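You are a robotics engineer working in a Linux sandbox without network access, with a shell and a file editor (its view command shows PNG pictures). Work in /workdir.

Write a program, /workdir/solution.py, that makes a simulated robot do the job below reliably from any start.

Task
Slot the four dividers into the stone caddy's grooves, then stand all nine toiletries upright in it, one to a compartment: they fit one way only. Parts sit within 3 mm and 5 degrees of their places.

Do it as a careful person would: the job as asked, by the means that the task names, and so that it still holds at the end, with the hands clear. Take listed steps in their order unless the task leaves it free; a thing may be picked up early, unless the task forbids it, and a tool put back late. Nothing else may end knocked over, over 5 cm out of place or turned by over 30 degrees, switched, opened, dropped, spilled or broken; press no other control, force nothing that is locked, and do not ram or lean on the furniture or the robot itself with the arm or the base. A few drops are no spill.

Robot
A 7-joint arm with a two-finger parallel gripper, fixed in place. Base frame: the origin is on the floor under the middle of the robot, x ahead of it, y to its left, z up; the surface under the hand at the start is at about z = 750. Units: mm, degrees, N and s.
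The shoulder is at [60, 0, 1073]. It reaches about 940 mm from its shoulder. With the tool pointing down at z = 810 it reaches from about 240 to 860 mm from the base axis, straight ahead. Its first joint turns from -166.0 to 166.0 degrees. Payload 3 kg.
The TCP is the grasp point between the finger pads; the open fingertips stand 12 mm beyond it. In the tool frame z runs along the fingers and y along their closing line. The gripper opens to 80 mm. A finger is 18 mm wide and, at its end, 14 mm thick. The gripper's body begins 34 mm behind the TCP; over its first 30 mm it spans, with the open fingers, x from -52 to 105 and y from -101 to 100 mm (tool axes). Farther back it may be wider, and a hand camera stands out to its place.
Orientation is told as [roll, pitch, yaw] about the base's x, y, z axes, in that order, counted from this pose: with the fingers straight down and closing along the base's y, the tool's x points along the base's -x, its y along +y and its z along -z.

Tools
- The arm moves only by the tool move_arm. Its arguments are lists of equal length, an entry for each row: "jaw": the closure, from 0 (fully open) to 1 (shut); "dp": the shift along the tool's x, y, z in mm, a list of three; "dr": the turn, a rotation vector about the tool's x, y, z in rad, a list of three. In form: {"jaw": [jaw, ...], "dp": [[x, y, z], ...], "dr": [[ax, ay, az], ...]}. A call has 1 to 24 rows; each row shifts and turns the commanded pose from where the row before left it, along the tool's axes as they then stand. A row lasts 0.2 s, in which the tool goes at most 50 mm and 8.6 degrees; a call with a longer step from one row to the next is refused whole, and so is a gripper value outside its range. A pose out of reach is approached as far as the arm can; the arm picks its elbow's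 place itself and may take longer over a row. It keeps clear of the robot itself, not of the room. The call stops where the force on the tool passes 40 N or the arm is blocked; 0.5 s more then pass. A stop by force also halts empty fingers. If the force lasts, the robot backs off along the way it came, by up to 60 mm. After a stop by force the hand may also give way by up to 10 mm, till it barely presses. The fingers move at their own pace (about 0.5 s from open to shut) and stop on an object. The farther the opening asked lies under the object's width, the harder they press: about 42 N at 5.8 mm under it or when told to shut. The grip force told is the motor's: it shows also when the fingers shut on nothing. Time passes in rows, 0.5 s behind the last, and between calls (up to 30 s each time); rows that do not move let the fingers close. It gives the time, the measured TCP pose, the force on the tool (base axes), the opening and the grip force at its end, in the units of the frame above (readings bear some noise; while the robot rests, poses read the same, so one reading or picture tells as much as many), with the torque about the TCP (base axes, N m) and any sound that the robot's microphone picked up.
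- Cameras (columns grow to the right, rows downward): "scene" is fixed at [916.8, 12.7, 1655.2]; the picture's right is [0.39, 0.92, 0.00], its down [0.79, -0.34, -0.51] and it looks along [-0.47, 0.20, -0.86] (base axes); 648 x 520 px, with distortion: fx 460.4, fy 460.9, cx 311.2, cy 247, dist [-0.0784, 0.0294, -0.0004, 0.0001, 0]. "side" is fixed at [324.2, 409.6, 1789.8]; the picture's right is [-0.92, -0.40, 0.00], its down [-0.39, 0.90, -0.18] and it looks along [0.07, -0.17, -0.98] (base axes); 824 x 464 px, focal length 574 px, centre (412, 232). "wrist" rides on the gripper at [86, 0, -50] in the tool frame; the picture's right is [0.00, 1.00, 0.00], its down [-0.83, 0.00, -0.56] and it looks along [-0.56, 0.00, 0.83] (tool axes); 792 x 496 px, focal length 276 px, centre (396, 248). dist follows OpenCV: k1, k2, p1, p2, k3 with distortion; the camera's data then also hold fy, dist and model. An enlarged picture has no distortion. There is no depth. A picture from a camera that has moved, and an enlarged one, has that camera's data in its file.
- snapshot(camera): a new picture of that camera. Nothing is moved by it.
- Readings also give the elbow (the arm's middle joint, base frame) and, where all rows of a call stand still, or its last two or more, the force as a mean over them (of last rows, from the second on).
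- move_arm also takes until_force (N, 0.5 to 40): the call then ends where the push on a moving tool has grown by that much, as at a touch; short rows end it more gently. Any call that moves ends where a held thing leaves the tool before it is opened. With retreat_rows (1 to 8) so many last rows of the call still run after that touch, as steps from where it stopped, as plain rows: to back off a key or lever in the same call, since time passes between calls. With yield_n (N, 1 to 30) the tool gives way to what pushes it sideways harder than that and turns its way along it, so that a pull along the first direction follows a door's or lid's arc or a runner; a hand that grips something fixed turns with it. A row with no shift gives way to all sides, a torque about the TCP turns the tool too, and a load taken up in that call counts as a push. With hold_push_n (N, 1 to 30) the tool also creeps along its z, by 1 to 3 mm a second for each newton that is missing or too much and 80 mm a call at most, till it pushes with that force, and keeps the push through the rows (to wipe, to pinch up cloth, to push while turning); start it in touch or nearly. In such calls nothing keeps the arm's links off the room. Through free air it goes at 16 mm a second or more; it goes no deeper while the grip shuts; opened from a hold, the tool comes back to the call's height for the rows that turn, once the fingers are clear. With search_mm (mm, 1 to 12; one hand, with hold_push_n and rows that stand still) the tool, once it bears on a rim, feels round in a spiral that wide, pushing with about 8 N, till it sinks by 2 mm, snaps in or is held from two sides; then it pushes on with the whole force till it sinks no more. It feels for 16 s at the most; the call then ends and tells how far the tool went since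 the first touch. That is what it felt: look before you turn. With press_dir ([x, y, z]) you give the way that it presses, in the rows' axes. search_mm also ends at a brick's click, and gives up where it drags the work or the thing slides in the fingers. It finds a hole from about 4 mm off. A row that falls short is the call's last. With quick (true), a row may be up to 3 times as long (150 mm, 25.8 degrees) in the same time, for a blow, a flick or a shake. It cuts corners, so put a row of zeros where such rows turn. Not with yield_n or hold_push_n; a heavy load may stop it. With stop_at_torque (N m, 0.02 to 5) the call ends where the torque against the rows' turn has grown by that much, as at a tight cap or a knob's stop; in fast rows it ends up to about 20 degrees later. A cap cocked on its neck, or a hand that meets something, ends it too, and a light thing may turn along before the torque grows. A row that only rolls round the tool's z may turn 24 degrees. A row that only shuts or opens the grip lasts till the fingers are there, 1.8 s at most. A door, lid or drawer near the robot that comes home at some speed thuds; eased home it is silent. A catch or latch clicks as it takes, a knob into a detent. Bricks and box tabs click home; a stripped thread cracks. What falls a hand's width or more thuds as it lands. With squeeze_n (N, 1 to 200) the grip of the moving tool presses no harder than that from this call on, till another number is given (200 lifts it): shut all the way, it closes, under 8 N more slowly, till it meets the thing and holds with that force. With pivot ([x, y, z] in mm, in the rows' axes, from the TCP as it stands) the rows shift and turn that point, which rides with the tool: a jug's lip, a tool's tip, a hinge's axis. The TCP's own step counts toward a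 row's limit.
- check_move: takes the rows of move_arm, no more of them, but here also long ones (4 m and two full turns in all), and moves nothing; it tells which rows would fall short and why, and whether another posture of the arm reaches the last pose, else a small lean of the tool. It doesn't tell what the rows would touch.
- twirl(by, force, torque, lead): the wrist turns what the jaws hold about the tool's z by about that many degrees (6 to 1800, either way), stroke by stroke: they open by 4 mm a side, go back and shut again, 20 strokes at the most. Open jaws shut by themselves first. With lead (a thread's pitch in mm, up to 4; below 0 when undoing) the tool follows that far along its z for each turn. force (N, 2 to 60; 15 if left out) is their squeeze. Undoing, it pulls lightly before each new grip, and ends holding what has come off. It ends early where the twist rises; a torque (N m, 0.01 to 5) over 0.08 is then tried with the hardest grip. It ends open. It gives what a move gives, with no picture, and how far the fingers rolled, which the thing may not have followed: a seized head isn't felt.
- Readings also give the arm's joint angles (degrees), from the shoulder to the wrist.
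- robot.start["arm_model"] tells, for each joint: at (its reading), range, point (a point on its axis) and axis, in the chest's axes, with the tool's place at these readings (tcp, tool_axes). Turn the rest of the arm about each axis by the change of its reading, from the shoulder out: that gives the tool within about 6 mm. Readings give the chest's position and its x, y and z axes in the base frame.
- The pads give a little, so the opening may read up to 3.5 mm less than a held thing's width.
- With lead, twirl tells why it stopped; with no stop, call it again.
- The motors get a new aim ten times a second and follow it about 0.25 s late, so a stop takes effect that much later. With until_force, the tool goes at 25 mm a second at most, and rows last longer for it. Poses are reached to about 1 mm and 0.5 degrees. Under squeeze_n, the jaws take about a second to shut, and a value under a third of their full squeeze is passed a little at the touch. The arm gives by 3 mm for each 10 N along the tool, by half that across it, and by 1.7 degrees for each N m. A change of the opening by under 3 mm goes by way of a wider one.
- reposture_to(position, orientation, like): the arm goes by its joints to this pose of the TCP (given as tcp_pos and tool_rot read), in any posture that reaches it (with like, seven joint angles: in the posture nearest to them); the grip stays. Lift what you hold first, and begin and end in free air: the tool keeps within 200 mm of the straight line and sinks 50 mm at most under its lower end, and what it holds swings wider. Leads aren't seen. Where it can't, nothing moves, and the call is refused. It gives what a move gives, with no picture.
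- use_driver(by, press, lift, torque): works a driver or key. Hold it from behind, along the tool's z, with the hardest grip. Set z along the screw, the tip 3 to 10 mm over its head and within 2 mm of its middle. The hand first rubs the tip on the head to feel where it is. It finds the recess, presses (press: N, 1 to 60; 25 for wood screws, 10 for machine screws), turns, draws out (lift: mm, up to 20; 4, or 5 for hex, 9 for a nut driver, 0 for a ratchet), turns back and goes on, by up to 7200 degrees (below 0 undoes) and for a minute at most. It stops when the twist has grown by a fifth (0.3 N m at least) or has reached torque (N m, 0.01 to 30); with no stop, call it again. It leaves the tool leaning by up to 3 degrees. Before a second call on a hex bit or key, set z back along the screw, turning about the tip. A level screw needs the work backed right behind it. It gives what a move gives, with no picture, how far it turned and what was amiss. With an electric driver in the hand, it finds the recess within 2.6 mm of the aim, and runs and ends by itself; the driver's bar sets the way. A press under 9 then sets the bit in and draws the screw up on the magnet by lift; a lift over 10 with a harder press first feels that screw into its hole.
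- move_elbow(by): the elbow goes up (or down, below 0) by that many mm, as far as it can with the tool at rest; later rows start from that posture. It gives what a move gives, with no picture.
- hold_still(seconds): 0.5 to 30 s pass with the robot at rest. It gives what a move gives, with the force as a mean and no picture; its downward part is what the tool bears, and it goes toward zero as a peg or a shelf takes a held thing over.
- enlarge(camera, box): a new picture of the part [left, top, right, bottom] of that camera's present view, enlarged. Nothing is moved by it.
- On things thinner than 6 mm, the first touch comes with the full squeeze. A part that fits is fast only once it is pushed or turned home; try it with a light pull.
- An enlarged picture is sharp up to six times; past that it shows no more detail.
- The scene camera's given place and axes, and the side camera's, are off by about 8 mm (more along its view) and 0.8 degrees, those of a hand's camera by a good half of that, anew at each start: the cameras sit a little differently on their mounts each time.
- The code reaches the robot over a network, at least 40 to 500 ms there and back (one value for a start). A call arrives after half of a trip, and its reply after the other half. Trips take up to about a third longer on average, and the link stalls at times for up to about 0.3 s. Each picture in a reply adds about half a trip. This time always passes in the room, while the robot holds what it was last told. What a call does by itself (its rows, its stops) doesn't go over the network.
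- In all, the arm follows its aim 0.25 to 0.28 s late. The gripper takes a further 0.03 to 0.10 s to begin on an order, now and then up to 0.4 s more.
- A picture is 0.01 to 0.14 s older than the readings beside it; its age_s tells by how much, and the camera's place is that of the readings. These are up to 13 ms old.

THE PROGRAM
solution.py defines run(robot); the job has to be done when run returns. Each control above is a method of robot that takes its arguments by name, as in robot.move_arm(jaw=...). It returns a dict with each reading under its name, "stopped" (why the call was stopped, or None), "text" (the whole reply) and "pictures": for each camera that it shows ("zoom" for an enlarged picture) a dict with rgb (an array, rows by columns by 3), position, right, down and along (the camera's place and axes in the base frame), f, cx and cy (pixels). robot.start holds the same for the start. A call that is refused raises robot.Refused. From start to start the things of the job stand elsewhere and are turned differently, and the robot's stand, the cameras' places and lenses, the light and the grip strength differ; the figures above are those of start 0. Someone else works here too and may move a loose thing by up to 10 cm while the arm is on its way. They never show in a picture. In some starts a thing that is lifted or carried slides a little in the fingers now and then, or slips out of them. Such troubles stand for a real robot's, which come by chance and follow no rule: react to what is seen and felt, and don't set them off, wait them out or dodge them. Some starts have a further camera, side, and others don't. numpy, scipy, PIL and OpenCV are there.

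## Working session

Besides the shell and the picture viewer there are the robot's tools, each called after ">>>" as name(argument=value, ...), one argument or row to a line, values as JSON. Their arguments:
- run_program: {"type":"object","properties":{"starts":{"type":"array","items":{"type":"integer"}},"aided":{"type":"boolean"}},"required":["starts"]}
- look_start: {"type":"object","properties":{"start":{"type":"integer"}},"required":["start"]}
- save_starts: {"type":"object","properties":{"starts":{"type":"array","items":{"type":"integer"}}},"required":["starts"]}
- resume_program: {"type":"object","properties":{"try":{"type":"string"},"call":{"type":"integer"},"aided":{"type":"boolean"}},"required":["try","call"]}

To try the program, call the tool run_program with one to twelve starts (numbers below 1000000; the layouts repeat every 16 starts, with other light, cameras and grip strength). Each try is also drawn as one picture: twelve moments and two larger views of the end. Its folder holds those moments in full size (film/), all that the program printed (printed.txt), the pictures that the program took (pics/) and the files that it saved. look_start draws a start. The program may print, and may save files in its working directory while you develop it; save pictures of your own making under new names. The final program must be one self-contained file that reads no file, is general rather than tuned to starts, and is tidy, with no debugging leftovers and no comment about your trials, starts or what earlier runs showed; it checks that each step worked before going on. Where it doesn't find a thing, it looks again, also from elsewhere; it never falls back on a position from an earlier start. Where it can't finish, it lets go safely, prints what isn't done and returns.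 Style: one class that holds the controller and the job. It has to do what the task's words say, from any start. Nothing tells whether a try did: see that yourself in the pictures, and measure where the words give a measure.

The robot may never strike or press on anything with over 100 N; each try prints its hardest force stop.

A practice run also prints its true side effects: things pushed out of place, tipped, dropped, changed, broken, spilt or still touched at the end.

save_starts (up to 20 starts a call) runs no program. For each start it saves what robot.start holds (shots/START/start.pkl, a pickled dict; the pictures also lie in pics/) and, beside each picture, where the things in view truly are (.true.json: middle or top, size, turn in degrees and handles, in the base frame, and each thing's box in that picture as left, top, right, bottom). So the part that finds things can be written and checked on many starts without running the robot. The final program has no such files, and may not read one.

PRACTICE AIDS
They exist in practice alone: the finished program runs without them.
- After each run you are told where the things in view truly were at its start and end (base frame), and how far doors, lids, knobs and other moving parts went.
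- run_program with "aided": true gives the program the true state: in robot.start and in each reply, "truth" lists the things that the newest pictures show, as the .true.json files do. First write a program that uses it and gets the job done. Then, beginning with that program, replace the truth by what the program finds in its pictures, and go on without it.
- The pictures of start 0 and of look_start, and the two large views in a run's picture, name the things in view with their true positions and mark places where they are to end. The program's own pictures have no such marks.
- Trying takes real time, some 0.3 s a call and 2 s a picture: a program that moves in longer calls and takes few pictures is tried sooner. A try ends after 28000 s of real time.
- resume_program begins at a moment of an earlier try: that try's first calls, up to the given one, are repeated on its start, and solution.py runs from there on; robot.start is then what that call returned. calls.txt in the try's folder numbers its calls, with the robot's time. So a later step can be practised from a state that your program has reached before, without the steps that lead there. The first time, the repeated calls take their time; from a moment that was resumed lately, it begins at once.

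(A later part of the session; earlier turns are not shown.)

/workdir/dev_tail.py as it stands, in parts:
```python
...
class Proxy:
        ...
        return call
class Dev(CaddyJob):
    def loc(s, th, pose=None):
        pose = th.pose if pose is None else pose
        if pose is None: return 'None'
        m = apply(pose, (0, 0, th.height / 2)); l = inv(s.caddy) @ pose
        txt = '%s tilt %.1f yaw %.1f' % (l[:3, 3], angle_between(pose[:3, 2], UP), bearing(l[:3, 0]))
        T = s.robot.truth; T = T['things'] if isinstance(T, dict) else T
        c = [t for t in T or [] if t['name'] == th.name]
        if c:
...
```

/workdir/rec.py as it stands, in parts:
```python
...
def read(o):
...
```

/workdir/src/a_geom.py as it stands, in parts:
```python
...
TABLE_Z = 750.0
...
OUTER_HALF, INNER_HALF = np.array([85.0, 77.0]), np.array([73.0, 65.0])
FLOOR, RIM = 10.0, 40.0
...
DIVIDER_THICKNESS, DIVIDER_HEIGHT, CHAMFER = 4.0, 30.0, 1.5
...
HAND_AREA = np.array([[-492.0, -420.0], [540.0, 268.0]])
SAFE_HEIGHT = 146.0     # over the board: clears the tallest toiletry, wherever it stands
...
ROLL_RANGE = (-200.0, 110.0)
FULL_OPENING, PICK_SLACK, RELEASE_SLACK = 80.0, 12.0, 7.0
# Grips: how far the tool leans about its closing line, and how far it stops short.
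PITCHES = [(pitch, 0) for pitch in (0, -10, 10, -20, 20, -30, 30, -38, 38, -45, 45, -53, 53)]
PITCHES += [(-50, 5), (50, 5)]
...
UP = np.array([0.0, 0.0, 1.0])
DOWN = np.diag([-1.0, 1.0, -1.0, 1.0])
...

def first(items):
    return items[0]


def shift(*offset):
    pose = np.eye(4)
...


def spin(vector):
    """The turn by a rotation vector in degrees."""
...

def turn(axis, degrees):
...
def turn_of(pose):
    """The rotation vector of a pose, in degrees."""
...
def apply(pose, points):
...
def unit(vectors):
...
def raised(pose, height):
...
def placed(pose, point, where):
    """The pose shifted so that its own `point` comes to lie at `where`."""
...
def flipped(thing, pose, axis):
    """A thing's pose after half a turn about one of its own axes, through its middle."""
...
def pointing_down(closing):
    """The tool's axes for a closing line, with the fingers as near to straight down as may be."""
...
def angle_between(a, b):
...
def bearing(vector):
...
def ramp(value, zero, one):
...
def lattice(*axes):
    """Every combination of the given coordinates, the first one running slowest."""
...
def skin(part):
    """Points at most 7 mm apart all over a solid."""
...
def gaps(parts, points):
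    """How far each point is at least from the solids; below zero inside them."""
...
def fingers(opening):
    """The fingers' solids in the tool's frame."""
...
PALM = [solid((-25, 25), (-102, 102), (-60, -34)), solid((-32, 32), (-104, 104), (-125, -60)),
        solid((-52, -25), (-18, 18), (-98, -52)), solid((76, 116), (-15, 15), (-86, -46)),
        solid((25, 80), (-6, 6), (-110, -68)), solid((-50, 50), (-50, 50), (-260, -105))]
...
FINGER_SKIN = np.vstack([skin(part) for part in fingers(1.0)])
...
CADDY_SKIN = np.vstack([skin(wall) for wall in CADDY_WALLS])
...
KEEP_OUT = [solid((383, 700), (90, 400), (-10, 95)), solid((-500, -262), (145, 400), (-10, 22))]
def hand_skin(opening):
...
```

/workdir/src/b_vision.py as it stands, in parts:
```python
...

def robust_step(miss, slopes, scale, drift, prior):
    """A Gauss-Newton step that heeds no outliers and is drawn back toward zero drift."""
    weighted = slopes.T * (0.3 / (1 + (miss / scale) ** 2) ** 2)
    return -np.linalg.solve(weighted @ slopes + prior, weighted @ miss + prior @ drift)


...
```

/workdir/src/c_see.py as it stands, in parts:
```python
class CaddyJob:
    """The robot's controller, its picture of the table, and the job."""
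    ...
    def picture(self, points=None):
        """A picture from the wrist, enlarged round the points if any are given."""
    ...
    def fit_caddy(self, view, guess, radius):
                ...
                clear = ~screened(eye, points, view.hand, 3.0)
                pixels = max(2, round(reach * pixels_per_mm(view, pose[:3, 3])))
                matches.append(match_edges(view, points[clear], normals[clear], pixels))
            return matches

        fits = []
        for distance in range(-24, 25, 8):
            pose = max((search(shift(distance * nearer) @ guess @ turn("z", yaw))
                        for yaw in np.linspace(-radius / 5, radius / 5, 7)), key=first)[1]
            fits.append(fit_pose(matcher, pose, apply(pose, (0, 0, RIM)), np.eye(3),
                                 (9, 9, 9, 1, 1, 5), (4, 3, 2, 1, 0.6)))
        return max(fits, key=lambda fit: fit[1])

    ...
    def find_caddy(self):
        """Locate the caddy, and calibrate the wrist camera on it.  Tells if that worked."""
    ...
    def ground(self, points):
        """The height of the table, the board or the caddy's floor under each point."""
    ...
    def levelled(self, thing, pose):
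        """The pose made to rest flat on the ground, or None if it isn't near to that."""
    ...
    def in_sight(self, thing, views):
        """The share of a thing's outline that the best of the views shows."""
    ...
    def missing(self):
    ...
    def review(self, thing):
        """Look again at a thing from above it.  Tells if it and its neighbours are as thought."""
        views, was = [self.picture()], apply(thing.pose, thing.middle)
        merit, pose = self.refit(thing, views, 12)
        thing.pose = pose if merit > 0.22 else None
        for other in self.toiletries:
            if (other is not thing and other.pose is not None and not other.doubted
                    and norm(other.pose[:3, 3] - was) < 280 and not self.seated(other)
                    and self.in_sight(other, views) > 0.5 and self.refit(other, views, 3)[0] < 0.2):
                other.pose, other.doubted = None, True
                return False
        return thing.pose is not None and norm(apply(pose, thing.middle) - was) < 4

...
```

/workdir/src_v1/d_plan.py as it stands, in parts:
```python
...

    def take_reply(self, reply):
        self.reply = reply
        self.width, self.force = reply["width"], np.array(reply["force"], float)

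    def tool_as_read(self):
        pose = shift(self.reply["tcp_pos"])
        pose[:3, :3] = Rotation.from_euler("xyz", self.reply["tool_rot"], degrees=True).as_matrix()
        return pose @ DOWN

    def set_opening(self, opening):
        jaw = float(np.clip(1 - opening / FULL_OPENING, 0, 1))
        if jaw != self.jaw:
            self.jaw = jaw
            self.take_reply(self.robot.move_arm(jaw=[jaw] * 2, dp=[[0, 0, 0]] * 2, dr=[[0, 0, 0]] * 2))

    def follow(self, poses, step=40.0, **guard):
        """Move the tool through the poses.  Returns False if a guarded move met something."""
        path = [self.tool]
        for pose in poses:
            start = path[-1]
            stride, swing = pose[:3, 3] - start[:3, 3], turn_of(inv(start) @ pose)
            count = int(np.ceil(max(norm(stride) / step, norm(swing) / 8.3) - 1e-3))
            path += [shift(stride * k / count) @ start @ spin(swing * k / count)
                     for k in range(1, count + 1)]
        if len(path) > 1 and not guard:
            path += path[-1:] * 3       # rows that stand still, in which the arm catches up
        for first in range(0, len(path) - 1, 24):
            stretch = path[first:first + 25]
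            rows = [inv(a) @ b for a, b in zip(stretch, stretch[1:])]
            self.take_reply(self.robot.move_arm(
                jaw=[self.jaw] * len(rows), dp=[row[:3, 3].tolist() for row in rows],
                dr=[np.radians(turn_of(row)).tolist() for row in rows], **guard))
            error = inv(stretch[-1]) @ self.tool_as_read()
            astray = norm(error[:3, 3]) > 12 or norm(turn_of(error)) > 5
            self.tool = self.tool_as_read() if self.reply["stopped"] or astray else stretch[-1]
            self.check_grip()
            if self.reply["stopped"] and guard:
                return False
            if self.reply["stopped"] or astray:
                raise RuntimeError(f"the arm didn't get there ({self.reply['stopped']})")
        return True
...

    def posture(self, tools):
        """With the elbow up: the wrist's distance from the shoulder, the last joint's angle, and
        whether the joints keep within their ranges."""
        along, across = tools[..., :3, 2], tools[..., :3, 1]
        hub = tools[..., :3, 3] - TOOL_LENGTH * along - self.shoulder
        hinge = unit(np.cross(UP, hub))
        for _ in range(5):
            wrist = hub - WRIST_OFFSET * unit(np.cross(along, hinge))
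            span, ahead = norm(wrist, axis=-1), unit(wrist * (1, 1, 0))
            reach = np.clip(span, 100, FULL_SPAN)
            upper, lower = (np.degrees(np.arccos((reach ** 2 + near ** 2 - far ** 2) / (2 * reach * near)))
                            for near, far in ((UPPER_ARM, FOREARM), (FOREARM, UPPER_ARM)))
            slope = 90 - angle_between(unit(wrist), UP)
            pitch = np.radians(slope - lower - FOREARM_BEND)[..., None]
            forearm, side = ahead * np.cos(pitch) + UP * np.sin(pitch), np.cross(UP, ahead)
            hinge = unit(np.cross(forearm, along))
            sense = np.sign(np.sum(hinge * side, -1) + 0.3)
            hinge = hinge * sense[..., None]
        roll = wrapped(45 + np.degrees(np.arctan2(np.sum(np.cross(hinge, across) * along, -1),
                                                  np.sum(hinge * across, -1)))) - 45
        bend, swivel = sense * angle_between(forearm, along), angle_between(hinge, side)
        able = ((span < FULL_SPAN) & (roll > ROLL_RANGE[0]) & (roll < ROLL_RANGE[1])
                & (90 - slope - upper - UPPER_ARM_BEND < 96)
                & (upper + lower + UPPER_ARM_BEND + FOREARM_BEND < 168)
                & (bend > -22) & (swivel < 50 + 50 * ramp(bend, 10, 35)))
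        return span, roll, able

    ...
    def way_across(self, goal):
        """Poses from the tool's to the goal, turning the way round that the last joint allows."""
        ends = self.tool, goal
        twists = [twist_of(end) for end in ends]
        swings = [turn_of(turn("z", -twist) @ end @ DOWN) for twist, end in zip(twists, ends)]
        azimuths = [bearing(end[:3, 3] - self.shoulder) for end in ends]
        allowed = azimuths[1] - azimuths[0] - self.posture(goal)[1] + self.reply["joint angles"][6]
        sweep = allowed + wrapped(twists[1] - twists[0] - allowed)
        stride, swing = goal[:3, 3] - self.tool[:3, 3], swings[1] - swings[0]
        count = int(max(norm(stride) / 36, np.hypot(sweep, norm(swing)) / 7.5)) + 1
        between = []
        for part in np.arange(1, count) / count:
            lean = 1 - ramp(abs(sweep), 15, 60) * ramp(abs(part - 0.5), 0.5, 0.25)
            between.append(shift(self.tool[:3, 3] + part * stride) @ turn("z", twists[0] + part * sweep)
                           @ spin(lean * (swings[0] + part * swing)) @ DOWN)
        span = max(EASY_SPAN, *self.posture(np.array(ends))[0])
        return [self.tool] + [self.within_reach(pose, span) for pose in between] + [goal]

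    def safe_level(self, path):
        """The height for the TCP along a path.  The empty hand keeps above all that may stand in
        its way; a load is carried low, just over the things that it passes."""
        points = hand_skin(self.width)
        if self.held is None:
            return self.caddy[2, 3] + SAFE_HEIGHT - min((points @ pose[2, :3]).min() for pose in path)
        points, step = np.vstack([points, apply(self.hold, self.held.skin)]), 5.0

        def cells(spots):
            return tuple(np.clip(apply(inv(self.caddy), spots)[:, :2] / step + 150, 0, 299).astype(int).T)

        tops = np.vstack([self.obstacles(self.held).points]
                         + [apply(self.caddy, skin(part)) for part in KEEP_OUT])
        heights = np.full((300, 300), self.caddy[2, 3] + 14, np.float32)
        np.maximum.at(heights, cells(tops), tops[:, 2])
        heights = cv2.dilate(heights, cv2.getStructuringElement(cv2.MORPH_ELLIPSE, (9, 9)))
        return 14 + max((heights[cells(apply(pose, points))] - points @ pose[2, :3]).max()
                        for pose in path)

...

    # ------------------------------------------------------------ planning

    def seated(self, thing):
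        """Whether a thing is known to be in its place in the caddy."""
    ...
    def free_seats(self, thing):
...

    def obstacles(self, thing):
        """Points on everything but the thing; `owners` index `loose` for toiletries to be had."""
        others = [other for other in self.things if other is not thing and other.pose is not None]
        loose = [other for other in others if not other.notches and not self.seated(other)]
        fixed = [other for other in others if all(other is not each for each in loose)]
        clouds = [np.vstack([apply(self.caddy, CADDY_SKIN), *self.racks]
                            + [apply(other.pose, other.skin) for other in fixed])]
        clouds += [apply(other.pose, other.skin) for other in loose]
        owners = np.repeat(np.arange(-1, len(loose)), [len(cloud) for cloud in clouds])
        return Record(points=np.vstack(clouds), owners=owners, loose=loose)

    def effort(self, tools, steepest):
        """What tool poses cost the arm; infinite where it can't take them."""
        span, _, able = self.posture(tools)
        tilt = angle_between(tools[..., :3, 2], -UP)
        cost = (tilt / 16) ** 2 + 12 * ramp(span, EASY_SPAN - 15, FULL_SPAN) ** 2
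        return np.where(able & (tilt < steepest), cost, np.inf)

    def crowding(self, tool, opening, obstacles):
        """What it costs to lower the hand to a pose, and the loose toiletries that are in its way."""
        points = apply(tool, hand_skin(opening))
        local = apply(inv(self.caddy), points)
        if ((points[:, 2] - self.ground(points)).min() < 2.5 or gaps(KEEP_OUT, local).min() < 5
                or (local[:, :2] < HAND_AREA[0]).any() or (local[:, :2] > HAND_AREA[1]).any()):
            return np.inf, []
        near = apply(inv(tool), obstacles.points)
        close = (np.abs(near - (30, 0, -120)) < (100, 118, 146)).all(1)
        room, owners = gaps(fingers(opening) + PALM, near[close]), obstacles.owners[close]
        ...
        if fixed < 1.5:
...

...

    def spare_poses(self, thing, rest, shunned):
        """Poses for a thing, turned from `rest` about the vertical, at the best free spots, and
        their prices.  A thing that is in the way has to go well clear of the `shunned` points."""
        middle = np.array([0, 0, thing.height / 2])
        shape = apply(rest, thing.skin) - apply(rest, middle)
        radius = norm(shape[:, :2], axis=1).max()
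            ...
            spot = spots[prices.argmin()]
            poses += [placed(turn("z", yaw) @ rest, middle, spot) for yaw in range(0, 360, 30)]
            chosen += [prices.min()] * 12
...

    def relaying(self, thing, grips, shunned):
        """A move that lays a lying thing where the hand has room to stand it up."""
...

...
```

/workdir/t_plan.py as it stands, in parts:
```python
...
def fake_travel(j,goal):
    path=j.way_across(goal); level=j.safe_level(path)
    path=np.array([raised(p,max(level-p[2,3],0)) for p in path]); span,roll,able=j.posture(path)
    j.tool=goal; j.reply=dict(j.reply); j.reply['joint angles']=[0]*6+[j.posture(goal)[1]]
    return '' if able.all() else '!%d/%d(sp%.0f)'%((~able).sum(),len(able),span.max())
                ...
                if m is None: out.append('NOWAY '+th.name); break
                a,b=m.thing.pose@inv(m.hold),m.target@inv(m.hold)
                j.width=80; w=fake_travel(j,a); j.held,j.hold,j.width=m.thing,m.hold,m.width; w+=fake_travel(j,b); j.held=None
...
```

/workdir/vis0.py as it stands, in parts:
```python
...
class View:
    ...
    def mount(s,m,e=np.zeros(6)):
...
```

```bash
cd /workdir; sed -i 's/key=first/key=by_merit/' src/c_see.py
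python - <<'E'
p='/workdir/src/a_geom.py'; s=open(p).read()
s=s.replace('''def first(items):
    return items[0]


''','')
s=s.replace('''FULL_OPENING, PICK_SLACK, RELEASE_SLACK = 80.0, 12.0, 7.0
''','''FULL_OPENING, PICK_SLACK, RELEASE_SLACK = 80.0, 12.0, 7.0
FINGERTIPS = np.array([[-9.0, 0.0, 12.0], [9.0, 0.0, 12.0]])
''')
open(p,'w').write(s)
p='/workdir/src/b_vision.py'; s=open(p).read()
s=s.replace('''def robust_step(''','''def by_merit(fit):
    return fit[0]


def robust_step(''')
open(p,'w').write(s)
p='/workdir/src/c_see.py'; s=open(p).read()
s=s.replace('''        merit, pose = self.refit(thing, views, 12)
        thing.pose = pose if merit > 0.22 else None
''','''        if self.in_sight(thing, views) > 0.15:
            merit, pose = self.refit(thing, views, 12)
            thing.pose = pose if merit > 0.22 else None
''').replace("return thing.pose is not None and norm(apply(pose, thing.middle) - was) < 4","return thing.pose is not None and norm(apply(thing.pose, thing.middle) - was) < 4")
open(p,'w').write(s)

p='/workdir/src/d_plan.py'; s=open(p).read()
def sub(a,b,new):
    global s
    i=s.index(a); j=s.index(b,i) if b else len(s)
    s=s[:i]+new+s[j:]
sub('    def take_reply(','    def posture(','''    def take_reply(self, reply):
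        self.reply, self.width = reply, reply["width"]
        self.wrench = np.r_[reply.get("mean force", reply["force"]), reply["ft_torque"]]
        pose = shift(reply["tcp_pos"])
        pose[:3, :3] = Rotation.from_euler("xyz", reply["tool_rot"], degrees=True).as_matrix()
        self.tool = pose @ DOWN

    def set_opening(self, opening):
        jaw = float(np.clip(1 - opening / FULL_OPENING, 0, 1))
        if jaw == self.jaw:
            return
        self.jaw, still = jaw, [[0, 0, 0]] * 2
        for _ in range(3):
            self.take_reply(self.robot.move_arm(jaw=[jaw] * 2, dp=still, dr=still))
            if not self.reply["stopped"]:
                return
            self.aim = self.tool

    def follow(self, poses, step=40.0, **guard):
        """Move the tool through the poses.  Returns False if a guarded move met something."""
        path = [self.aim]
        for pose in poses:
            start = path[-1]
            stride, swing = pose[:3, 3] - start[:3, 3], turn_of(inv(start) @ pose)
            count = int(np.ceil(max(norm(stride) / step, norm(swing) / 8.3) - 1e-3))
            path += [shift(stride * k / count) @ start @ spin(swing * k / count)
                     for k in range(1, count + 1)]
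        if len(path) > 1 and not guard:
            path += path[-1:] * 3       # rows that stand still, in which the arm catches up
        for first in range(0, len(path) - 1, 24):
            stretch = path[first:first + 25]
            rows = [inv(a) @ b for a, b in zip(stretch, stretch[1:])]
            self.take_reply(self.robot.move_arm(
                jaw=[self.jaw] * len(rows), dp=[row[:3, 3].tolist() for row in rows],
                dr=[np.radians(turn_of(row)).tolist() for row in rows], **guard))
            error, stopped = inv(stretch[-1]) @ self.tool, self.reply["stopped"]
            astray = norm(error[:3, 3]) > 12 or norm(turn_of(error)) > 5
            self.aim = self.tool if stopped or astray else stretch[-1]
            self.check_grip()
            if stopped and guard:
                way = unit((stretch[-1] - stretch[0])[:3, 3])
                self.aim = shift(way * (way @ (self.tool - stretch[0])[:3, 3])) @ stretch[0]
                return False
            if stopped or astray:
                raise RuntimeError(f"the arm didn't get there ({stopped})")
        return True

    def creep(self, tool):
        """A short step to a pose, in which the arm's steady error is learnt and allowed for."""
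        self.follow([shift(self.trim) @ tool], 5)
        self.trim += 0.35 * (tool - self.tool)[:3, 3]

    def check_grip(self):
        thing = self.held
        if thing is not None:
            thing.pose = self.tool @ self.hold
            if self.width < DIVIDER_THICKNESS / 2:
                self.held, thing.pose, thing.lost_at = None, None, thing.pose
                raise RuntimeError(f"the {thing.name} slipped out of the fingers")

''')
s=s.replace("ends = self.tool, goal","ends = self.aim, goal").replace("goal[:3, 3] - self.tool[:3, 3], swings[1]","goal[:3, 3] - self.aim[:3, 3], swings[1]")
s=s.replace("between.append(shift(self.tool[:3, 3] + part * stride) @ turn(\"z\", twists[0] + part * sweep)\n                           @ spin(","between.append(shift(self.aim[:3, 3] + part * stride)\n                           @ turn(\"z\", twists[0] + part * sweep)\n                           @ spin(")
s=s.replace("return [self.tool] + [self.within_reach","return [self.aim] + [self.within_reach")
sub('    def safe_level(','    # ------------------------------------------------------------ planning','''    def safe_levels(self, path):
        """The heights for the TCP along a path.  The empty hand keeps above all that may stand in
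        its way; a load is carried low, and rises only for the things that it passes."""
        points = hand_skin(self.width)
        if self.held is None:
            tops = [apply(thing.pose, thing.skin)[:, 2].max() + 14
                    for thing in self.things if thing.pose is not None]
            top = max([self.caddy[2, 3] + SAFE_HEIGHT] + tops)
            return np.full(len(path), top - min((points @ pose[2, :3]).min() for pose in path))
        points, step = np.vstack([points, apply(self.hold, self.held.skin)]), 5.0

        def cells(spots):
            local = apply(inv(self.caddy), spots)[:, :2]
            return tuple(np.clip(local / step + 150, 0, 299).astype(int).T)

        tops = np.vstack([self.obstacles(self.held).points]
                         + [apply(self.caddy, skin(part)) for part in KEEP_OUT])
        heights = np.full((300, 300), self.caddy[2, 3] + 6, np.float32)
        np.maximum.at(heights, cells(tops), tops[:, 2])
        heights = cv2.dilate(heights, cv2.getStructuringElement(cv2.MORPH_ELLIPSE, (9, 9)))
        levels = [(heights[cells(apply(pose, points))] - points @ pose[2, :3]).max() + 14
                  for pose in path]
        return np.maximum.accumulate(levels + levels[-1:])[1:]

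    def rise(self, level=None):
        """Go straight up, slowly at first, to a level or else to the lowest safe one."""
        rise = (level or self.safe_levels([self.aim])[0]) - self.aim[2, 3]
        if rise > 2:
            self.follow([raised(self.aim, height) for height in (3, 8, 15, 23, 32, 45, 65)
                         if height < rise] + [raised(self.aim, rise)], 25)

    def travel(self, goal):
        """Rise, and go across to the goal or to the lowest safe pose above it."""
        path = self.way_across(goal)
        levels = self.safe_levels(path)
        self.rise(levels[0])
        self.follow([raised(pose, max(level - pose[2, 3], 0))
                     for pose, level in zip(path[1:], levels[1:])], 25 if self.held else 40)

''')
sub('    def obstacles(','    def effort(','''    def obstacles(self, thing):
        """Points on everything but the thing; `owners` index `loose` for what may be moved."""
        others = [other for other in self.things if other is not thing and other.pose is not None]
        loose = [other for other in others if not self.seated(other)]
        clouds = [np.vstack([apply(self.caddy, CADDY_SKIN), *self.racks]
                            + [apply(other.pose, other.skin) for other in others
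                               if self.seated(other)])]
        clouds += [apply(other.pose, other.skin) for other in loose]
        owners = np.repeat(np.arange(-1, len(loose)), [len(cloud) for cloud in clouds])
        return Record(points=np.vstack(clouds), owners=owners, loose=loose)

''')
sub('    def crowding(','    def spare_poses(','''    def crowding(self, tool, opening, obstacles, grazing=False):
        """What it costs to lower the hand to a pose, and the loose things that are in its way.

        If `grazing`, the fingertips may touch the ground.
        """
        points = apply(tool, hand_skin(opening))
        local, heights = apply(inv(self.caddy), points), points[:, 2] - self.ground(points)
        heights[:len(FINGER_SKIN)] += 5 * grazing
        if (heights.min() < 2.5 or gaps(KEEP_OUT, local).min() < 5
                or (local[:, :2] < HAND_AREA[0]).any() or (local[:, :2] > HAND_AREA[1]).any()):
            return np.inf, []
        near = apply(inv(tool), obstacles.points)
        close = (np.abs(near - (30, 0, -120)) < (100, 118, 146)).all(1)
        room, owners = gaps(fingers(opening) + PALM, near[close]), obstacles.owners[close]
        fixed, loose = (room[which].min(initial=99) for which in (owners < 0, owners >= 0))
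        if fixed < 1.5:
            return np.inf, []
        blockers = [obstacles.loose[k] for k in np.unique(owners[(room < 5) & (owners >= 0)])]
        return 6 * ramp(fixed, 6, 1.5) + 6 * ramp(loose, 16, 5) + 100 * len(blockers), blockers

    def divider_pinches(self, thing):
        """Where to pinch a divider: (point, closing line, width, cost, whether fit for a seat)."""
        _, across, upward = thing.pose[:3, :3].T
        for along in (0, -7, 7, -14, 14, -35, 35, -56, 56):
            central = abs(along) + thing.parts[0].half[0] < 85
            for depth in (4, 0):
                for level in (DIVIDER_HEIGHT - depth, depth):
                    yield (apply(thing.pose, (along, 0, level)), across, DIVIDER_THICKNESS,
                           abs(along) / 14 + 4 - depth, central)
            if abs(along) not in (7, 14):
                yield (apply(thing.pose, (along, 0, DIVIDER_HEIGHT / 2)), upward, DIVIDER_HEIGHT,
                       abs(along) / 28, True)

    def toiletry_pinches(self, thing):
        """Where to pinch a toiletry, in the same form: just under its uppermost faces."""
        axes = thing.pose[:3, :3].T
        vertical = np.abs(axes[:, 2]).argmax()
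        top = axes[vertical] * np.sign(axes[vertical, 2])
        if thing.round and vertical != 2:
            for rise in (0, thing.parts[0].half[0] - 9):
                yield apply(thing.pose, thing.middle) + rise * UP, axes[2], thing.height, 5, False
        for part in thing.parts:
            rises = [(part.half[vertical] - depth, 0.015 * (12 - depth) ** 2)
                     for depth in (2, 7, 12)]
            if part.round and vertical == 2:
                lines = [(thing.pose[:3, :3] @ turn("z", yaw)[:3, 0], 2 * part.half[0], 0)
                         for yaw in range(0, 180, 15)]
            elif part.round:
                top, rises = UP, [(0, 0.0), (4, 0.3), (8, 1.0)]
                lines = [(unit(np.cross(axes[2], UP)), 2 * part.half[0], part.half[2])]
            else:
                lines = [(axes[axis], 2 * part.half[axis], part.half[3 - axis - vertical])
                         for axis in range(3) if axis != vertical]
            for line, width, half_length in lines:
                extent = max(half_length - 14, 0) // 7
                for aside in 7 * np.arange(-extent, extent + 1):
                    point = apply(thing.pose, part.mid) + aside * unit(np.cross(line, top))
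                    for rise, cost in rises:
                        yield point + rise * top, line, width, cost + (aside / 25) ** 2, True

    def grips(self, thing):
        """The ways to take hold of a thing where it is.

        A thing that lies askew may also be pinched with a level hand, which then squares it up.
        A grip is `exact` if it is known well enough to put the thing in a tight place.
        """
        pitches = np.array([turn("y", pitch) @ shift(0, 0, -short) for pitch, short in PITCHES])
        shorts = np.array(PITCHES)[:, 1]
        level, rows = self.levelled(thing, thing.pose) is not None, []
        pinches = self.divider_pinches(thing) if thing.notches else self.toiletry_pinches(thing)
        for point, line, width, cost, exact in pinches:
            if width + PICK_SLACK > FULL_OPENING or abs(line[2]) > 0.82:
                continue
            for closing in (line, -line):
                square_on = shift(point) @ pointing_down(closing) @ pitches
                ways = [(square_on, 0)]
                if abs(closing[2]) > 0.1:
                    ways.append((shift(point) @ pointing_down(unit(closing * (1, 1, 0))) @ pitches,
                                 4 + 12 * abs(closing[2])))
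                for tools, extra in ways:
                    for tool, square_tool, short in zip(tools, square_on, shorts):
                        lift = 0
                        if thing.notches and width == DIVIDER_HEIGHT:
                            tips = apply(tool, FINGERTIPS)[:, 2].min()
                            lift = max(self.ground(point) - 0.5 - tips, 0)
                        rows.append((raised(tool, lift), inv(raised(square_tool, lift)) @ thing.pose,
                                     width, cost + extra + short / 2, exact and level))
        tools, holds, widths, costs, exact = map(np.array, zip(*rows))
        costs = costs + self.effort(tools, 58)
        return Record(tools=tools, holds=holds, widths=widths, costs=costs, exact=exact)

    def present_grip(self, exact):
        return Record(tools=self.tool[None], holds=self.hold[None], widths=np.array([self.width]),
                      costs=np.zeros(1), exact=np.array([exact]))

    def pick_opening(self, thing, tool, width):
        """The opening with which the hand fits round a thing, or None."""
        points = apply(inv(tool) @ thing.pose, thing.skin)
        askew = np.abs(tool[:3, 1] @ thing.pose[:3, :3]).max() < 0.999 and abs(tool[2, 1]) < 0.01
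        for extra in (0, 8, 16, 24, 32) if askew else (0,):
            if (width + extra + PICK_SLACK <= FULL_OPENING
                    and gaps(fingers(width + extra + RELEASE_SLACK) + PALM, points).min() > 1.9):
                return width + extra + PICK_SLACK
        return None

    def best_move(self, thing, grips, targets, prices, exact=False, steepest=58):
        """The cheapest grip and target, with the things in the way; None if there is none."""
        rows = np.flatnonzero(np.isfinite(grips.costs) & (grips.exact | (not exact)))
        if not len(rows) or not len(targets):
            return None
        tools, holds, widths = grips.tools[rows], grips.holds[rows], grips.widths[rows]
        places = targets @ inv(holds)[:, None]
        totals = grips.costs[rows, None] + prices + self.effort(places, steepest)
        totals += np.abs(self.posture(places)[1] - self.posture(tools)[1][:, None]) / 300
        obstacles, known, best, least = self.obstacles(thing), {}, None, np.inf
        for row in np.argsort(totals.min(1)):
            if totals[row].min() >= least:
                break
            width, opening, picking = widths[row], None, (0, [])
            grazing = bool(thing.notches) and width > DIVIDER_HEIGHT / 2
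            if thing is not self.held:
                opening = self.pick_opening(thing, tools[row], width)
                if opening is None:
                    continue
                picking = self.crowding(tools[row], opening, obstacles, grazing)
            for column in np.argsort(totals[row]):
                cost, place = totals[row, column] + picking[0], places[row, column]
                if cost >= least:
                    break
                key = (width, *np.round(place[:3] * (30, 30, 30, 1)).ravel())
                if key not in known:
                    known[key] = self.crowding(place, width + RELEASE_SLACK, obstacles, grazing)
                if cost + known[key][0] < least:
                    least = cost + known[key][0]
                    best = Record(thing=thing, approach=inv(thing.pose) @ tools[row],
                                  hold=holds[row], width=width, opening=opening, cost=least,
                                  exact=exact, target=targets[column],
                                  blockers=picking[1] + known[key][1])
        return best

''')
s=s.replace('''        middle = np.array([0, 0, thing.height / 2])
        shape = apply(rest, thing.skin) - apply(rest, middle)''','''        shape = apply(rest, thing.skin) - apply(rest, thing.middle)''').replace('placed(turn("z", yaw) @ rest, middle, spot) for yaw in range(0, 360, 30)]','placed(turn("z", yaw) @ rest, thing.middle, spot)\n                      for yaw in range(0, 360, 30)]')
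sub('    def relaying(',None,'''    def leaning_poses(self, thing):
        """Poses, and their prices, of a divider that stands on an end and leans on the caddy.

        From there, unlike from lying flat, it can be gripped by its faces.
        """
        obstacles, poses, prices = self.obstacles(thing), [], []
        others = KDTree(obstacles.points[len(CADDY_SKIN):, :2])
        regrips = [shift(along, 0, DIVIDER_HEIGHT) @ turn("z", yaw) @ DOWN @ turn("y", pitch)
                   for along in (-56, 56) for yaw in (0, 180) for pitch in (-45, 45)]
        for side, along in lattice(range(4), (-50, 0, 50)):
            foot = (self.caddy @ turn("z", 90 * side)
                    @ shift(OUTER_HALF[int(side) % 2] + 6.5, along, 0) @ turn("y", -4))
            if others.query(foot[:2, 3])[0] < 16:
                continue
            on_end = (foot @ shift(0, 0, thing.parts[0].half[0]) @ turn("z", 90) @ turn("y", 90)
                      @ shift(-thing.middle))
            for pose in [on_end] + [flipped(thing, on_end, axis) for axis in "xyz"]:
                tools = pose @ regrips
                efforts = self.effort(tools, 58)
                poses.append(pose)
                prices.append(min([efforts[k] + self.crowding(tools[k], 16, obstacles)[0]
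                                   for k in np.flatnonzero(np.isfinite(efforts))], default=np.inf))
        return np.array(poses), np.array(prices)

    def relayings(self, thing, grips, shunned):
        """Moves that lay a thing down where the hand has room to stand it up."""
        step = 15 if thing.round else 180 if thing.notches else 90
        rests = [turn("x", 90) @ turn("z", roll) for roll in range(0, 360, step)]
        rests += [turn("x", 180)] * bool(thing.notches)
        rests.sort(key=lambda rest: -rest[2, :3] @ thing.pose[2, :3])
        obstacles = self.obstacles(thing)
        for rest in rests[:1 if abs(thing.pose[2, 2]) < 0.5 else 3]:
            poses, prices = self.spare_poses(thing, rest, shunned)
            for index, pose in enumerate(poses):
                if norm(pose[:3] - thing.pose[:3]) < 20:
                    prices[index] = np.inf
                elif not len(shunned) and not thing.notches:
                    tool = (shift(apply(pose, (0, 0, thing.height - 12)) + 8 * UP)
                            @ turn("z", bearing(pose[:3, 2])) @ turn("y", 45) @ DOWN)
                    prices[index] += self.effort(tool, 58) + self.crowding(tool, 60, obstacles)[0]
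            yield self.best_move(thing, grips, poses, prices + 60)

    def plan(self, thing, grips, shunned=()):
        """A move into the caddy.  Failing that, or if there are points to shun, one that stands
        the thing at a spare spot, or else one that makes it easier to stand it up."""
        if thing.way_known and not len(shunned):
            move = self.best_move(thing, grips, self.free_seats(thing), 0, True, 32)
            if move is not None:
                return move
        moves = [self.best_move(thing, grips, *self.spare_poses(thing, np.eye(4), shunned))]
        if thing.pose[2, 2] < 0.95 and (moves[0] is None or moves[0].cost > 60):
            if thing.notches and not len(shunned):
                moves.append(self.best_move(thing, grips, *self.leaning_poses(thing), True))
            moves += self.relayings(thing, grips, shunned)
        return min(filter(None, moves), key=lambda move: move.cost, default=None)

    def next_move(self, thing, shunned=(), depth=3):
        """The move that brings a thing on, or first one that clears the way for it."""
        move = self.plan(thing, self.grips(thing), shunned)
        if move is None or not move.blockers:
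            return move
        shunned = [*shunned, thing.pose[:3, 3], move.target[:3, 3]]
        for blocker in move.blockers if depth else ():
            clearing = self.next_move(blocker, shunned, depth - 1)
            if clearing is not None:
                return clearing
        return None
''')
open(p,'w').write(s)
E
cat > src/e_job.py <<'E'

    # ------------------------------------------------------------ handling

    def pick_up(self, move):
        """Take hold of a thing.  Returns False if a last look shows that something has changed."""
        thing = move.thing
        self.set_opening(FULL_OPENING)
        self.travel(thing.pose @ move.approach)
        if not self.review(thing):
            return False
        tool = thing.pose @ move.approach
        way_out = -pointing_down(tool[:3, 1])[:3, 2]
        clear = shift(way_out * (((apply(thing.pose, thing.skin) - tool[:3, 3]) @ way_out).max() + 20))
        self.set_opening(move.opening)
        self.follow([raised(clear @ tool, max(self.aim[2, 3] - (clear @ tool)[2, 3], 0))])
        for goal in (clear @ tool, shift(6 * way_out) @ tool):
            if not self.follow([goal], 15, until_force=6):
                raise RuntimeError(f"the hand met something on its way down to the {thing.name}")
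        self.trim, idle = np.zeros(3), None
        for distance in (4.2, 2.8, 1.4, 0):
            self.creep(shift(distance * way_out) @ tool)
            idle = self.wrench if idle is None else idle
            if (self.wrench - idle)[2] > 2:
                break
        self.set_opening(0)
        square_on = np.allclose(move.approach @ move.hold, np.eye(4), atol=0.01)
        if self.width < DIVIDER_THICKNESS / 2 or square_on and abs(self.width - move.width + 1) > 3:
            raise RuntimeError(f"the fingers didn't close on the {thing.name}")
        self.held = thing
        self.note_hold(move.hold, square_on)
        return True

    def lower(self, target):
        """Lower the held thing in short steps, giving way where it rubs, and stepping aside where
        it catches.  Tells if it has come to stand."""
        thing, aside = self.held, np.zeros(3)
        entry = RIM - FLOOR if self.ground(apply(target, thing.middle)) > self.caddy[2, 3] else 0

        def tool_at(height):
            return shift(aside + height * UP) @ target @ inv(self.hold)

        self.follow([tool_at(max(self.aim[2, 3] - tool_at(0)[2, 3], entry + 13))])
        if not self.follow([tool_at(entry + 12)], 10, until_force=6):
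            return False
        self.trim, idle, hops = np.zeros(3), [], 0
        for height in (entry + 9.5, entry + 7, entry + 4.5):
            self.creep(tool_at(height))
            idle.append(self.wrench)
        while hops < 9:
            height -= 3 if 4.5 < height < entry - 5 else 1.4
            self.creep(tool_at(height))
            force, torque = np.split(self.wrench - np.median(idle, 0), 2)
            sideways, points = force * (1, 1, 0), apply(thing.pose, thing.skin)
            foot = np.r_[points[:, :2].mean(0), points[:, 2].min()]
            tipping = np.cross(UP, torque - np.cross(foot - self.tool[:3, 3], force) / 1000)
            self.trim += 0.15 * sideways
            aside += 0.08 * sideways * (norm(sideways) > 0.8)
            left = thing.pose[2, 3] - target[2, 3]
            if force[2] < 2.2 + 0.3 * hops + 0.8 * norm(sideways) and norm(tipping) < 0.15:
                if height < -9:
                    return True
                continue
            centred = not thing.round or norm((thing.pose - target)[:2, 3]) < 1.6
            if not entry or (left < 2.5 and centred) or (left < 9 and hops > 3):
                return True
            hops += 1
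            if left > 2.5:
                aside -= 0.7 * unit(tipping) * ramp(norm(tipping), 0.02, 0.07)
            if left > entry - 4 and hops > 2:
                aside += apply(turn("z", 137 * hops), (0.35 * hops, 0, 0))
            height = left + 2.5
            self.creep(tool_at(height))
        return False

    def set_down(self, move):
        """Carry the held thing to its target and let go of it there."""
        thing, failures = self.held, 0
        for _ in range(6):
            self.travel(move.target @ inv(self.hold))
            self.check_hold()
            slide = self.hold @ inv(move.hold)
            if norm(slide[:3, 3]) > 4 or norm(turn_of(slide)) > 4:
                move = self.plan(thing, self.present_grip(move.exact))
                if move is None or move.blockers:
                    raise RuntimeError(f"the {thing.name} has shifted too far in the fingers")
            elif self.lower(move.target):
                self.let_go(move.target)
                return
            elif (failures := failures + 1) == 2:
                break
        raise RuntimeError(f"the {thing.name} doesn't go into its place")

    def let_go(self, target):
        """Open the fingers a little, rise, and see where the thing has come to rest."""
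        thing, self.held = self.held, None
        thing.pose = target
        cost = self.crowding(self.tool, self.width + 2 * RELEASE_SLACK, self.obstacles(thing))[0]
        self.set_opening(self.width + 0.7 + RELEASE_SLACK * (2 if cost < 4 else 1))
        self.rise()
        self.set_opening(FULL_OPENING)
        merit, thing.pose = self.refit(thing, [self.picture(apply(target, thing.skin))], 3)
        if merit < 0.25 or any(self.levelled(thing, pose) is None for pose in (target, thing.pose)):
            thing.pose, thing.lost_at = None, target
            self.study_closely(thing, target)
        for other in self.things:
            other.doubted = False

    def put_aside(self):
        """Put what is held down at a spare spot."""
        self.rise()
        self.check_hold()
        move = self.plan(self.held, self.present_grip(False))
        if move is not None and not move.blockers:
            self.set_down(move)

    def put_down_here(self):
        lowest = apply(self.held.pose, self.held.skin)[:, 2].min()
        self.follow([raised(self.aim, TABLE_Z - lowest - 5)], 5, until_force=4)
        self.let_go(self.held.pose)

    def withdraw(self):
        self.set_opening(max(self.width + RELEASE_SLACK, FULL_OPENING * (1 - self.jaw)))
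        self.rise()

    def recover(self):
        """After a setback: put down what is held, and get the hand clear."""
        for remedy in (self.put_aside, self.put_down_here, self.withdraw, self.withdraw):
            try:
                if (self.held is None) == (remedy == self.withdraw):
                    remedy()
            except (RuntimeError, self.robot.Refused) as setback:
                print(f"Setback: {setback}.")

    # ------------------------------------------------------------ the job

    def advance(self, thing):
        """Make one move toward putting a thing in its place.  Tells if there was one to make."""
        if not thing.way_known and thing.notches:
            self.study_closely(thing, thing.pose)
        elif not thing.way_known and self.levelled(thing, thing.pose) is not None:
            self.study_label(thing)
        move = self.next_move(thing)
        if move is None:
            print(f"There is no way to move the {thing.name}.")
        elif self.pick_up(move):
            self.set_down(move)
        return move is not None

    def put_away(self, thing):
        """Work on a thing till it is seen in its place.  Tells if it got there."""
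        unsure, lost = False, 0
        for _ in range(18):
            try:
                if unsure or len(self.missing()) > lost:
                    self.survey()
                    unsure, lost = False, len(self.missing())
                if thing.pose is None or self.seated(thing) or not self.advance(thing):
                    break
            except (RuntimeError, self.robot.Refused) as setback:
                print(f"Setback: {setback}.")
                self.recover()
                unsure = True
        return self.seated(thing)

    def run(self):
        if not self.find_caddy():
            print("Not done: the caddy wasn't found.")
            return
        for _ in range(3):
            if all(self.put_away(thing) for thing in self.dividers):
                for thing in self.toiletries:
                    self.put_away(thing)
            if all(self.seated(thing) for thing in self.things):
                print("Done: four dividers and nine toiletries are in the caddy.")
                return
        print("Not in the caddy:", ", ".join(t.name for t in self.things if not self.seated(t)))


def run(robot):
    CaddyJob(robot).run()
E
python - <<'E'
p='/workdir/dev_tail.py'; s=open(p).read()
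i=s.index('class Dev(CaddyJob):')
s=s[:i]+'''class Slipper:
    """development: lets the held thing go in the middle of a carrying move"""
    def __init__(s, p): s.p = p; s.at = None
    def __getattr__(s, name): return getattr(s.p, name)
    def move_arm(s, **k):
        n = len(k['jaw'])
        if s.at is None or len(k) > 3 or k['jaw'][0] < 1: return s.p.move_arm(**k)
        if s.at >= n: s.at -= n; return s.p.move_arm(**k)
        i, s.at = s.at, None; z = [[0, 0, 0]]; j = max(0, 1 - (s.job.width + 8) / 80); m = min(i + 2, 24)
        s.p.move_arm(jaw=([1.0] * i + [j] * 2)[:m], dp=(k['dp'] + z)[:m], dr=(k['dr'] + z)[:m])
        o = dict(s.p.move_arm(jaw=[1.0] * 2, dp=z * 2, dr=z * 2)); print('   INJECTED SLIP at row', i, 'w', o['width'])
        o['stopped'] = 'injected'; return o
class Dev(CaddyJob):
    cfg = {}
    def loc(s, th, pose=None):
        pose = th.pose if pose is None else pose
        if pose is None: return 'None'
        m = apply(pose, th.middle); l = inv(s.caddy) @ pose
        txt = '%s tilt %.1f yaw %.1f' % (apply(l, th.middle * (abs(l[2, 2] - 1) > .01)), angle_between(pose[:3, 2], UP), bearing(l[:3, 0]))
        T = s.robot.truth; T = T['things'] if isinstance(T, dict) else T
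        c = [t for t in T or [] if t['name'] == th.name]
        if c:
            t = min(c, key=lambda t: norm(m - t['centre'])); txt += ' ERR %s ttilt %s' % (m - t['centre'], t['tilt'])
        return txt
    def say(s, *a): print('#%d p%d t%.0f' % (s.robot.n, s.robot.pics, s.robot.t), *a, flush=True)
    def calibrate(s, S):
        r = super().calibrate(S); s.say('calib', len(S), '%.2f' % r, s.mount[:3, 3], s.caddy[:3, 3], '%.2f' % bearing(s.caddy[:3, 0])); return r
    def fit_caddy(s, *a):
        r = super().fit_caddy(*a); print('     caddy support %.2f' % r[1]); return r
    def survey(s):
        was = s.missing(); s.quiet = []; super().survey(); s.say('survey', ' '.join(s.quiet)); s.quiet = None
        for th in s.things:
            if th.pose is None or any(th is w for w in was): print('     ', th.name, s.loc(th), th.way_known)
    quiet = None
    def dump(s, kind, th, *a):
        if s.robot.f:
            V = lambda v: Record(**dict(vars(v), maps={}, rgb=cv2.imencode('.png', np.round(v.rgb * 64).astype(np.uint16))[1]))
            a = [[V(v) for v in x] if isinstance(x, list) else x for x in a]
            pickle.dump(({k: v for k, v in vars(s).items() if k not in ('robot', 'reply', 'gripped', 'rng')}, th, a, s.robot.truth), open('%s_%d.pkl' % (kind, s.robot.n), 'wb'))
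    def find_toiletry(s, th, views, *a):
        m = super().find_toiletry(th, views, *a)
        if s.quiet is not None: s.quiet.append('F:%s=%.2f' % (th.name[:4], m[0]))
        return m
    def seek(s, th, views):
        s.dump('seek', th, views); t = time.process_time(); super().seek(th, views); s.say('  seek', th.name, s.loc(th), 'cpu %.0f' % (time.process_time() - t))
    def look_round(s, *a):
        v = super().look_round(*a); s.dump('close', s.studied[0], v, s.studied[1]); return v
    def study_closely(s, th, guess):
        s.studied = th, guess; r = super().study_closely(th, guess); s.say('  closely', th.name, r, 'guess', s.loc(th, guess), '->', s.loc(th), th.way_known); return r
    def refit(s, th, views, radius):
        m, p = super().refit(th, views, radius)
        if s.quiet is not None: s.quiet.append('%s=%.2f' % (th.name[:4], m))
        elif radius > 3 or m < 0.4 or s.seated(th): s.say('  refit', th.name, '%.2f' % m, s.loc(th, p))
        return m, p
    def next_move(s, th, *a):
        if not a: s.dump('plan', th) if th.pose[2, 2] < .95 else None
        t = time.process_time(); m = super().next_move(th, *a); s.cpu = time.process_time() - t; return m
    def pick_up(s, m):
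        a, b = m.thing.pose @ m.approach, m.target @ inv(m.hold)
        s.say('MOVE', m.thing.name, 'to', apply(inv(s.caddy), m.target[:3, 3]), 'up %.1f cost %.1f tilt %.0f/%.0f w %.0f/%.0f' % (m.target[2, 2], m.cost, angle_between(a[:3, 2], -UP), angle_between(b[:3, 2], -UP), m.width, m.opening), 'tcp', inv(m.hold)[:3, 3], 'cpu %.0f' % s.cpu)
        return super().pick_up(m)
    def note_hold(s, planned, resting):
        super().note_hold(planned, resting); d = s.hold @ inv(planned); e = s.gripped.seen @ inv(s.hold)
        s.say('  grip %.2f' % s.gripped.merit, 'd', d[:3, 3], turn_of(d), 'seen', e[:3, 3], turn_of(e), 'w', s.width, 'F', s.wrench[:3], s.loc(s.held).split('yaw')[-1])
    def fit_thing(s, *a, **k):
        r = super().fit_thing(*a, **k); s.fits.append(r); return r
    fits = []
    def check_hold(s):
        s.fits = []; super().check_hold(); d = s.hold @ inv(s.gripped.hold); e = inv(s.tool) @ s.fits[0][1] @ inv(s.gripped.seen)
        s.say('  hold', ' '.join('%.2f' % f[0] for f in s.fits), 'local', e[:3, 3], turn_of(e), *(() if np.allclose(d, np.eye(4)) else ('SLID', d[:3, 3], turn_of(d))), s.loc(s.held).split('yaw')[-1])
    def creep(s, tool):
        super().creep(tool); s.steps.append((s.wrench, (tool - s.tool)[:3, 3], s.tool[2, 3]))
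    steps = []
    def lower(s, t):
        s.steps = []; r = super().lower(t)
        if len(s.steps) > 3:
            W = np.array([x[0] for x in s.steps]); W -= np.median(W[:3], 0); z = np.array([x[2] for x in s.steps]); z = z - (t @ inv(s.hold))[2, 3]
            hops = [(round(z[i], 1), W[i, :3].round(1).tolist(), W[i, 3:].round(2).tolist()) for i in range(len(z) - 1) if z[i + 1] > z[i] + 0.6]
            s.say('  lower', r, 'steps', len(z), 'off', (inv(t) @ s.held.pose)[:3, 3], 'F', W[-1, :3], 'maxlat %.1f maxT %.2f' % (norm(W[:, :2], axis=1).max(), norm(W[:, 3:5], axis=1).max()), 'HOPS' if hops else '', str(hops).replace('np.float64', '') if hops else '')
        else: s.say('  lower', r)
        return r
    def set_down(s, move):
        th = s.held; key = 'divider' if th.notches else 'toiletry'
        if s.cfg.get(key) and move.exact and move.target[2, 2] > .9 and s.injected.get(id(th), 0) < 1 and s.rng.random() < s.cfg[key]:
            s.injected[id(th)] = 1; s.inject = True
        super().set_down(move)
    inject = False; injected = {}
    def follow(s, poses, step=40.0, **g):
        if s.inject and s.held is not None and len(poses) and norm((poses[-1] - s.aim)[:2, 3]) > 20:
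            s.inject = False; P = [s.aim] + list(poses)
            n = sum(int(np.ceil(max(norm((b - a)[:3, 3]) / step, norm(turn_of(inv(a) @ b)) / 8.3) - 1e-3)) for a, b in zip(P, P[1:]))
            s.robot.at = int(n * s.rng.random() ** s.cfg.get('late', 1))
        return super().follow(poses, step, **g)
    def study_label(s, th):
        super().study_label(th); s.say('label', th.name, th.way_known, s.loc(th))
def dev_job(p, cfg):
    r = Slipper(p); j = Dev(r); r.job = j; j.cfg = cfg; j.rng = np.random.default_rng([int(abs(sum(p.start['tcp_pos'])) * 10), cfg.get('seed', 0)]); print('cfg', cfg); return j
def run(robot):
    out = sys.stdout; sys.stdout = open('out.txt', 'w', buffering=1); t0 = time.time()
    resume = open('/workdir/resume.txt').read().split() if os.path.exists('/workdir/resume.txt') else None
    p = Proxy(robot, *((resume[0], int(resume[1])) if resume else ()))
    try: dev_job(p, CFG).run()
    except BaseException: traceback.print_exc(file=sys.stdout)
    print('calls', p.n, 'pics', p.pics, 'sim', p.t, 'real %.0f cpu %.0f' % (time.time() - t0, time.process_time()))
    sys.stdout.close(); sys.stdout = out
    L = open('out.txt').read().splitlines()
    print('\\n'.join(l[:110] for l in L if l.startswith(('Setback', 'Done', 'Not ', 'There', 'calls', 'Trace')))[-500:])
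'''
open(p,'w').write(s)
E
cat > build.sh <<'E'
#!/bin/bash
# ./build.sh final | ./build.sh ["dict(divider=.3,toiletry=.3,seed=1)"]
cd /workdir; cat src/[a-z]_*.py > main.py
if [ "$1" = final ]; then cp main.py solution.py; else cat main.py dev_tail.py > solution.py; echo "CFG = ${1:-{\}}" >> solution.py; fi
E
./build.sh; tail -1 solution.py; python -c "import solution"; python -m pyflakes main.py 2>&1 | head
python - <<'E'
p='/workdir/t_plan.py'; s=open(p).read()
s=s.replace('''    path=j.way_across(goal); level=j.safe_level(path)
    path=np.array([raised(p,max(level-p[2,3],0)) for p in path])''','''    path=j.way_across(goal); levels=j.safe_levels(path)
    path=np.array([raised(p,max(level-p[2,3],0)) for p,level in zip(path,levels)])''').replace("j.tool=goal;","j.tool=j.aim=goal;").replace("a,b=m.thing.pose@inv(m.hold)","a,b=m.thing.pose@m.approach")
open(p,'w').write(s)
E
time python t_plan.py
```

```text
CFG = {}
python3.13: No module named pyflakes
0 0 moves 14 3s worst 0.5 cotto->[-329   91] c6 t0/0 s529/577
1 0 moves 17 6s worst 0.8 talc ->[-376 -108] c4 t0/0 s600/431; long  c10 t10/10 s479/542; nail ->[-226   58] c5 t0/0 s539/573; short c13 t20/20 s442/606; rose ->[211  62]L c81 t20/20 s699/641; rose ->[-331   33] c22 t45/45 s632/675
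1 1 moves 17 6s worst 0.8 talc ->[-376 -108] c4 t0/0 s600/431; long  c10 t10/10 s479/542; nail ->[-226   58] c5 t0/0 s539/573; short c13 t20/20 s442/606; rose ->[188  48]L c82 t10/10 s705/685; rose ->[-331   33] c22 t45/45 s681/675
2 0 moves 15 4s worst 0.8 long  c3 t0/0 s469/661!1/26(sp465); long  c20 t30/30 s565/674; soap ->[-357 -105] c3 t0/0 s669/515; talc ->[-368   36] c7 t0/0 s618/653; cotto c16 t30/30 s710/658; rose  c4 t20/20 s689/543
3 0 moves 13 2s worst 0.5 
4 0 moves 13 3s worst 0.5 
5 0 moves 16 5s worst 0.9 talc ->[-248  -60] c6 t0/0 s575/456; short c21 t30/30 s481/665; cold  c13 t30/30 s693/593; lip b->[ 226 -109]L c80 t0/0 s364/617; lip b->[ 242 -130] c22 t45/45 s660/585; nail  c6 t20/20 s699/628; rose  c7 t30/30 s686/520
5 1 moves 16 5s worst 0.9 talc ->[-248  -60] c6 t0/0 s575/456; short c21 t30/30 s481/665; cold  c13 t30/30 s693/593; lip b->[-198  203]L c79 t0/0 s366/694; lip b->[-214 -138] c24 t45/45 s652/386; nail  c6 t20/20 s699/628; rose  c7 t30/30 s686/520
6 0 moves 15 4s worst 0.9 lip b c1 t10/10 s341/473!1/10(sp469); scent->[181  33]L c76 t0/0 s326/621; scent->[ 255 -117] c20 t45/45 s634/542
6 1 moves 15 4s worst 0.6 lip b c1 t10/10 s341/473!1/10(sp469); scent->[201  44]L c76 t0/0 s319/601; scent->[ 255 -117] c20 t45/45 s586/542
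7 0 moves 15 4s worst 0.6 long  c14 t10/10 s533/591; cold  c15 t20/20 s708/570; cotto->[266 -91]L c82 t20/20 s696/626; cotto->[231 -21] c23 t45/45 s688/660
7 1 moves 14 3s worst 0.6 long  c14 t10/10 s533/591; cold  c15 t20/20 s708/570; cotto->[247 -45] c23 t45/45 s690/653
8 0 moves 15 3s worst 0.5 rose ->[199  -7]L c88 t20/20 s704/698; rose ->[-355  -95] c20 t45/45 s629/659
8 1 moves 15 3s worst 0.5 rose ->[403 -84]L c91 t30/30 s708/655; rose ->[-331  -63] c21 t45/45 s654/686
9 0 moves 17 5s worst 1.1 talc ->[-376 -124] c5 t0/0 s562/435; talc ->[ 384 -108] c9 t0/0 s435/654; lip b->[-384  -51]L c72 t10/10 s523/561; lip b->[-382  -50] c20 t45/45 s703/660
9 1 moves 17 5s worst 1.2 talc ->[-376 -124] c5 t0/0 s562/435; talc ->[ 384 -108] c9 t0/0 s435/654; lip b->[-384 -107]L c72 t10/10 s528/485; lip b->[-390 -106] c19 t45/45 s650/609
10 0 moves 16 3s worst 0.6 talc ->[-376  -12] c9 t0/0 s620/669; soap  c13 t20/20 s672/684; cotto c12 t30/30 s707/632; nail ->[-226 -142] c36 t45/45 s718/506; rose ->[-243 -111] c26 t38/38 s712/532
11 0 moves 16 5s worst 1.0 long  c16 t30/30 s432/618; soap ->[-253  -81] c4 t0/0 s462/438; hair ->[-161   -7]L c70 t0/0 s496/528; hair ->[-216    4] c18 t45/45 s606/654
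11 1 moves 15 3s worst 0.5 long  c16 t30/30 s432/618; soap ->[-253  -81] c4 t0/0 s462/438; hair ->[-392  -52] c18 t45/45 s516/479
12 0 moves 15 4s worst 0.5 soap ->[-245  -65] c4 t0/0 s444/459; short c11 t10/10 s424/525; cotto->[-377 -101] c10 t20/20 s702/369
13 0 moves 15 4s worst 0.7 talc ->[-328 -100] c9 t0/0 s543/536; short c9 t10/10 s509/675; rose ->[-331   89] c20 t30/30 s699/639; cold  c23 t30/30 s717/665
14 0 moves 15 5s worst 1.2 hair ->[-240  -52] c1 t0/0 s533/514; nail ->[-386   10] c32 t45/45 s714/695
15 0 moves 15 5s worst 0.8 soap ->[-245  -25] c7 t10/10 s543/561; cotto c12 t20/20 s708/662; hair ->[-384 -108] c18 t45/45 s664/515
15 1 moves 16 5s worst 0.9 soap ->[-237  -25] c7 t0/0 s575/592; cotto c12 t20/20 s708/662; hair ->[-161   24]L c74 t0/0 s681/633; hair ->[-320  -92] c18 t45/45 s629/526
real	1m40.006s
user	1m39.199s
sys	0m0.631s
```

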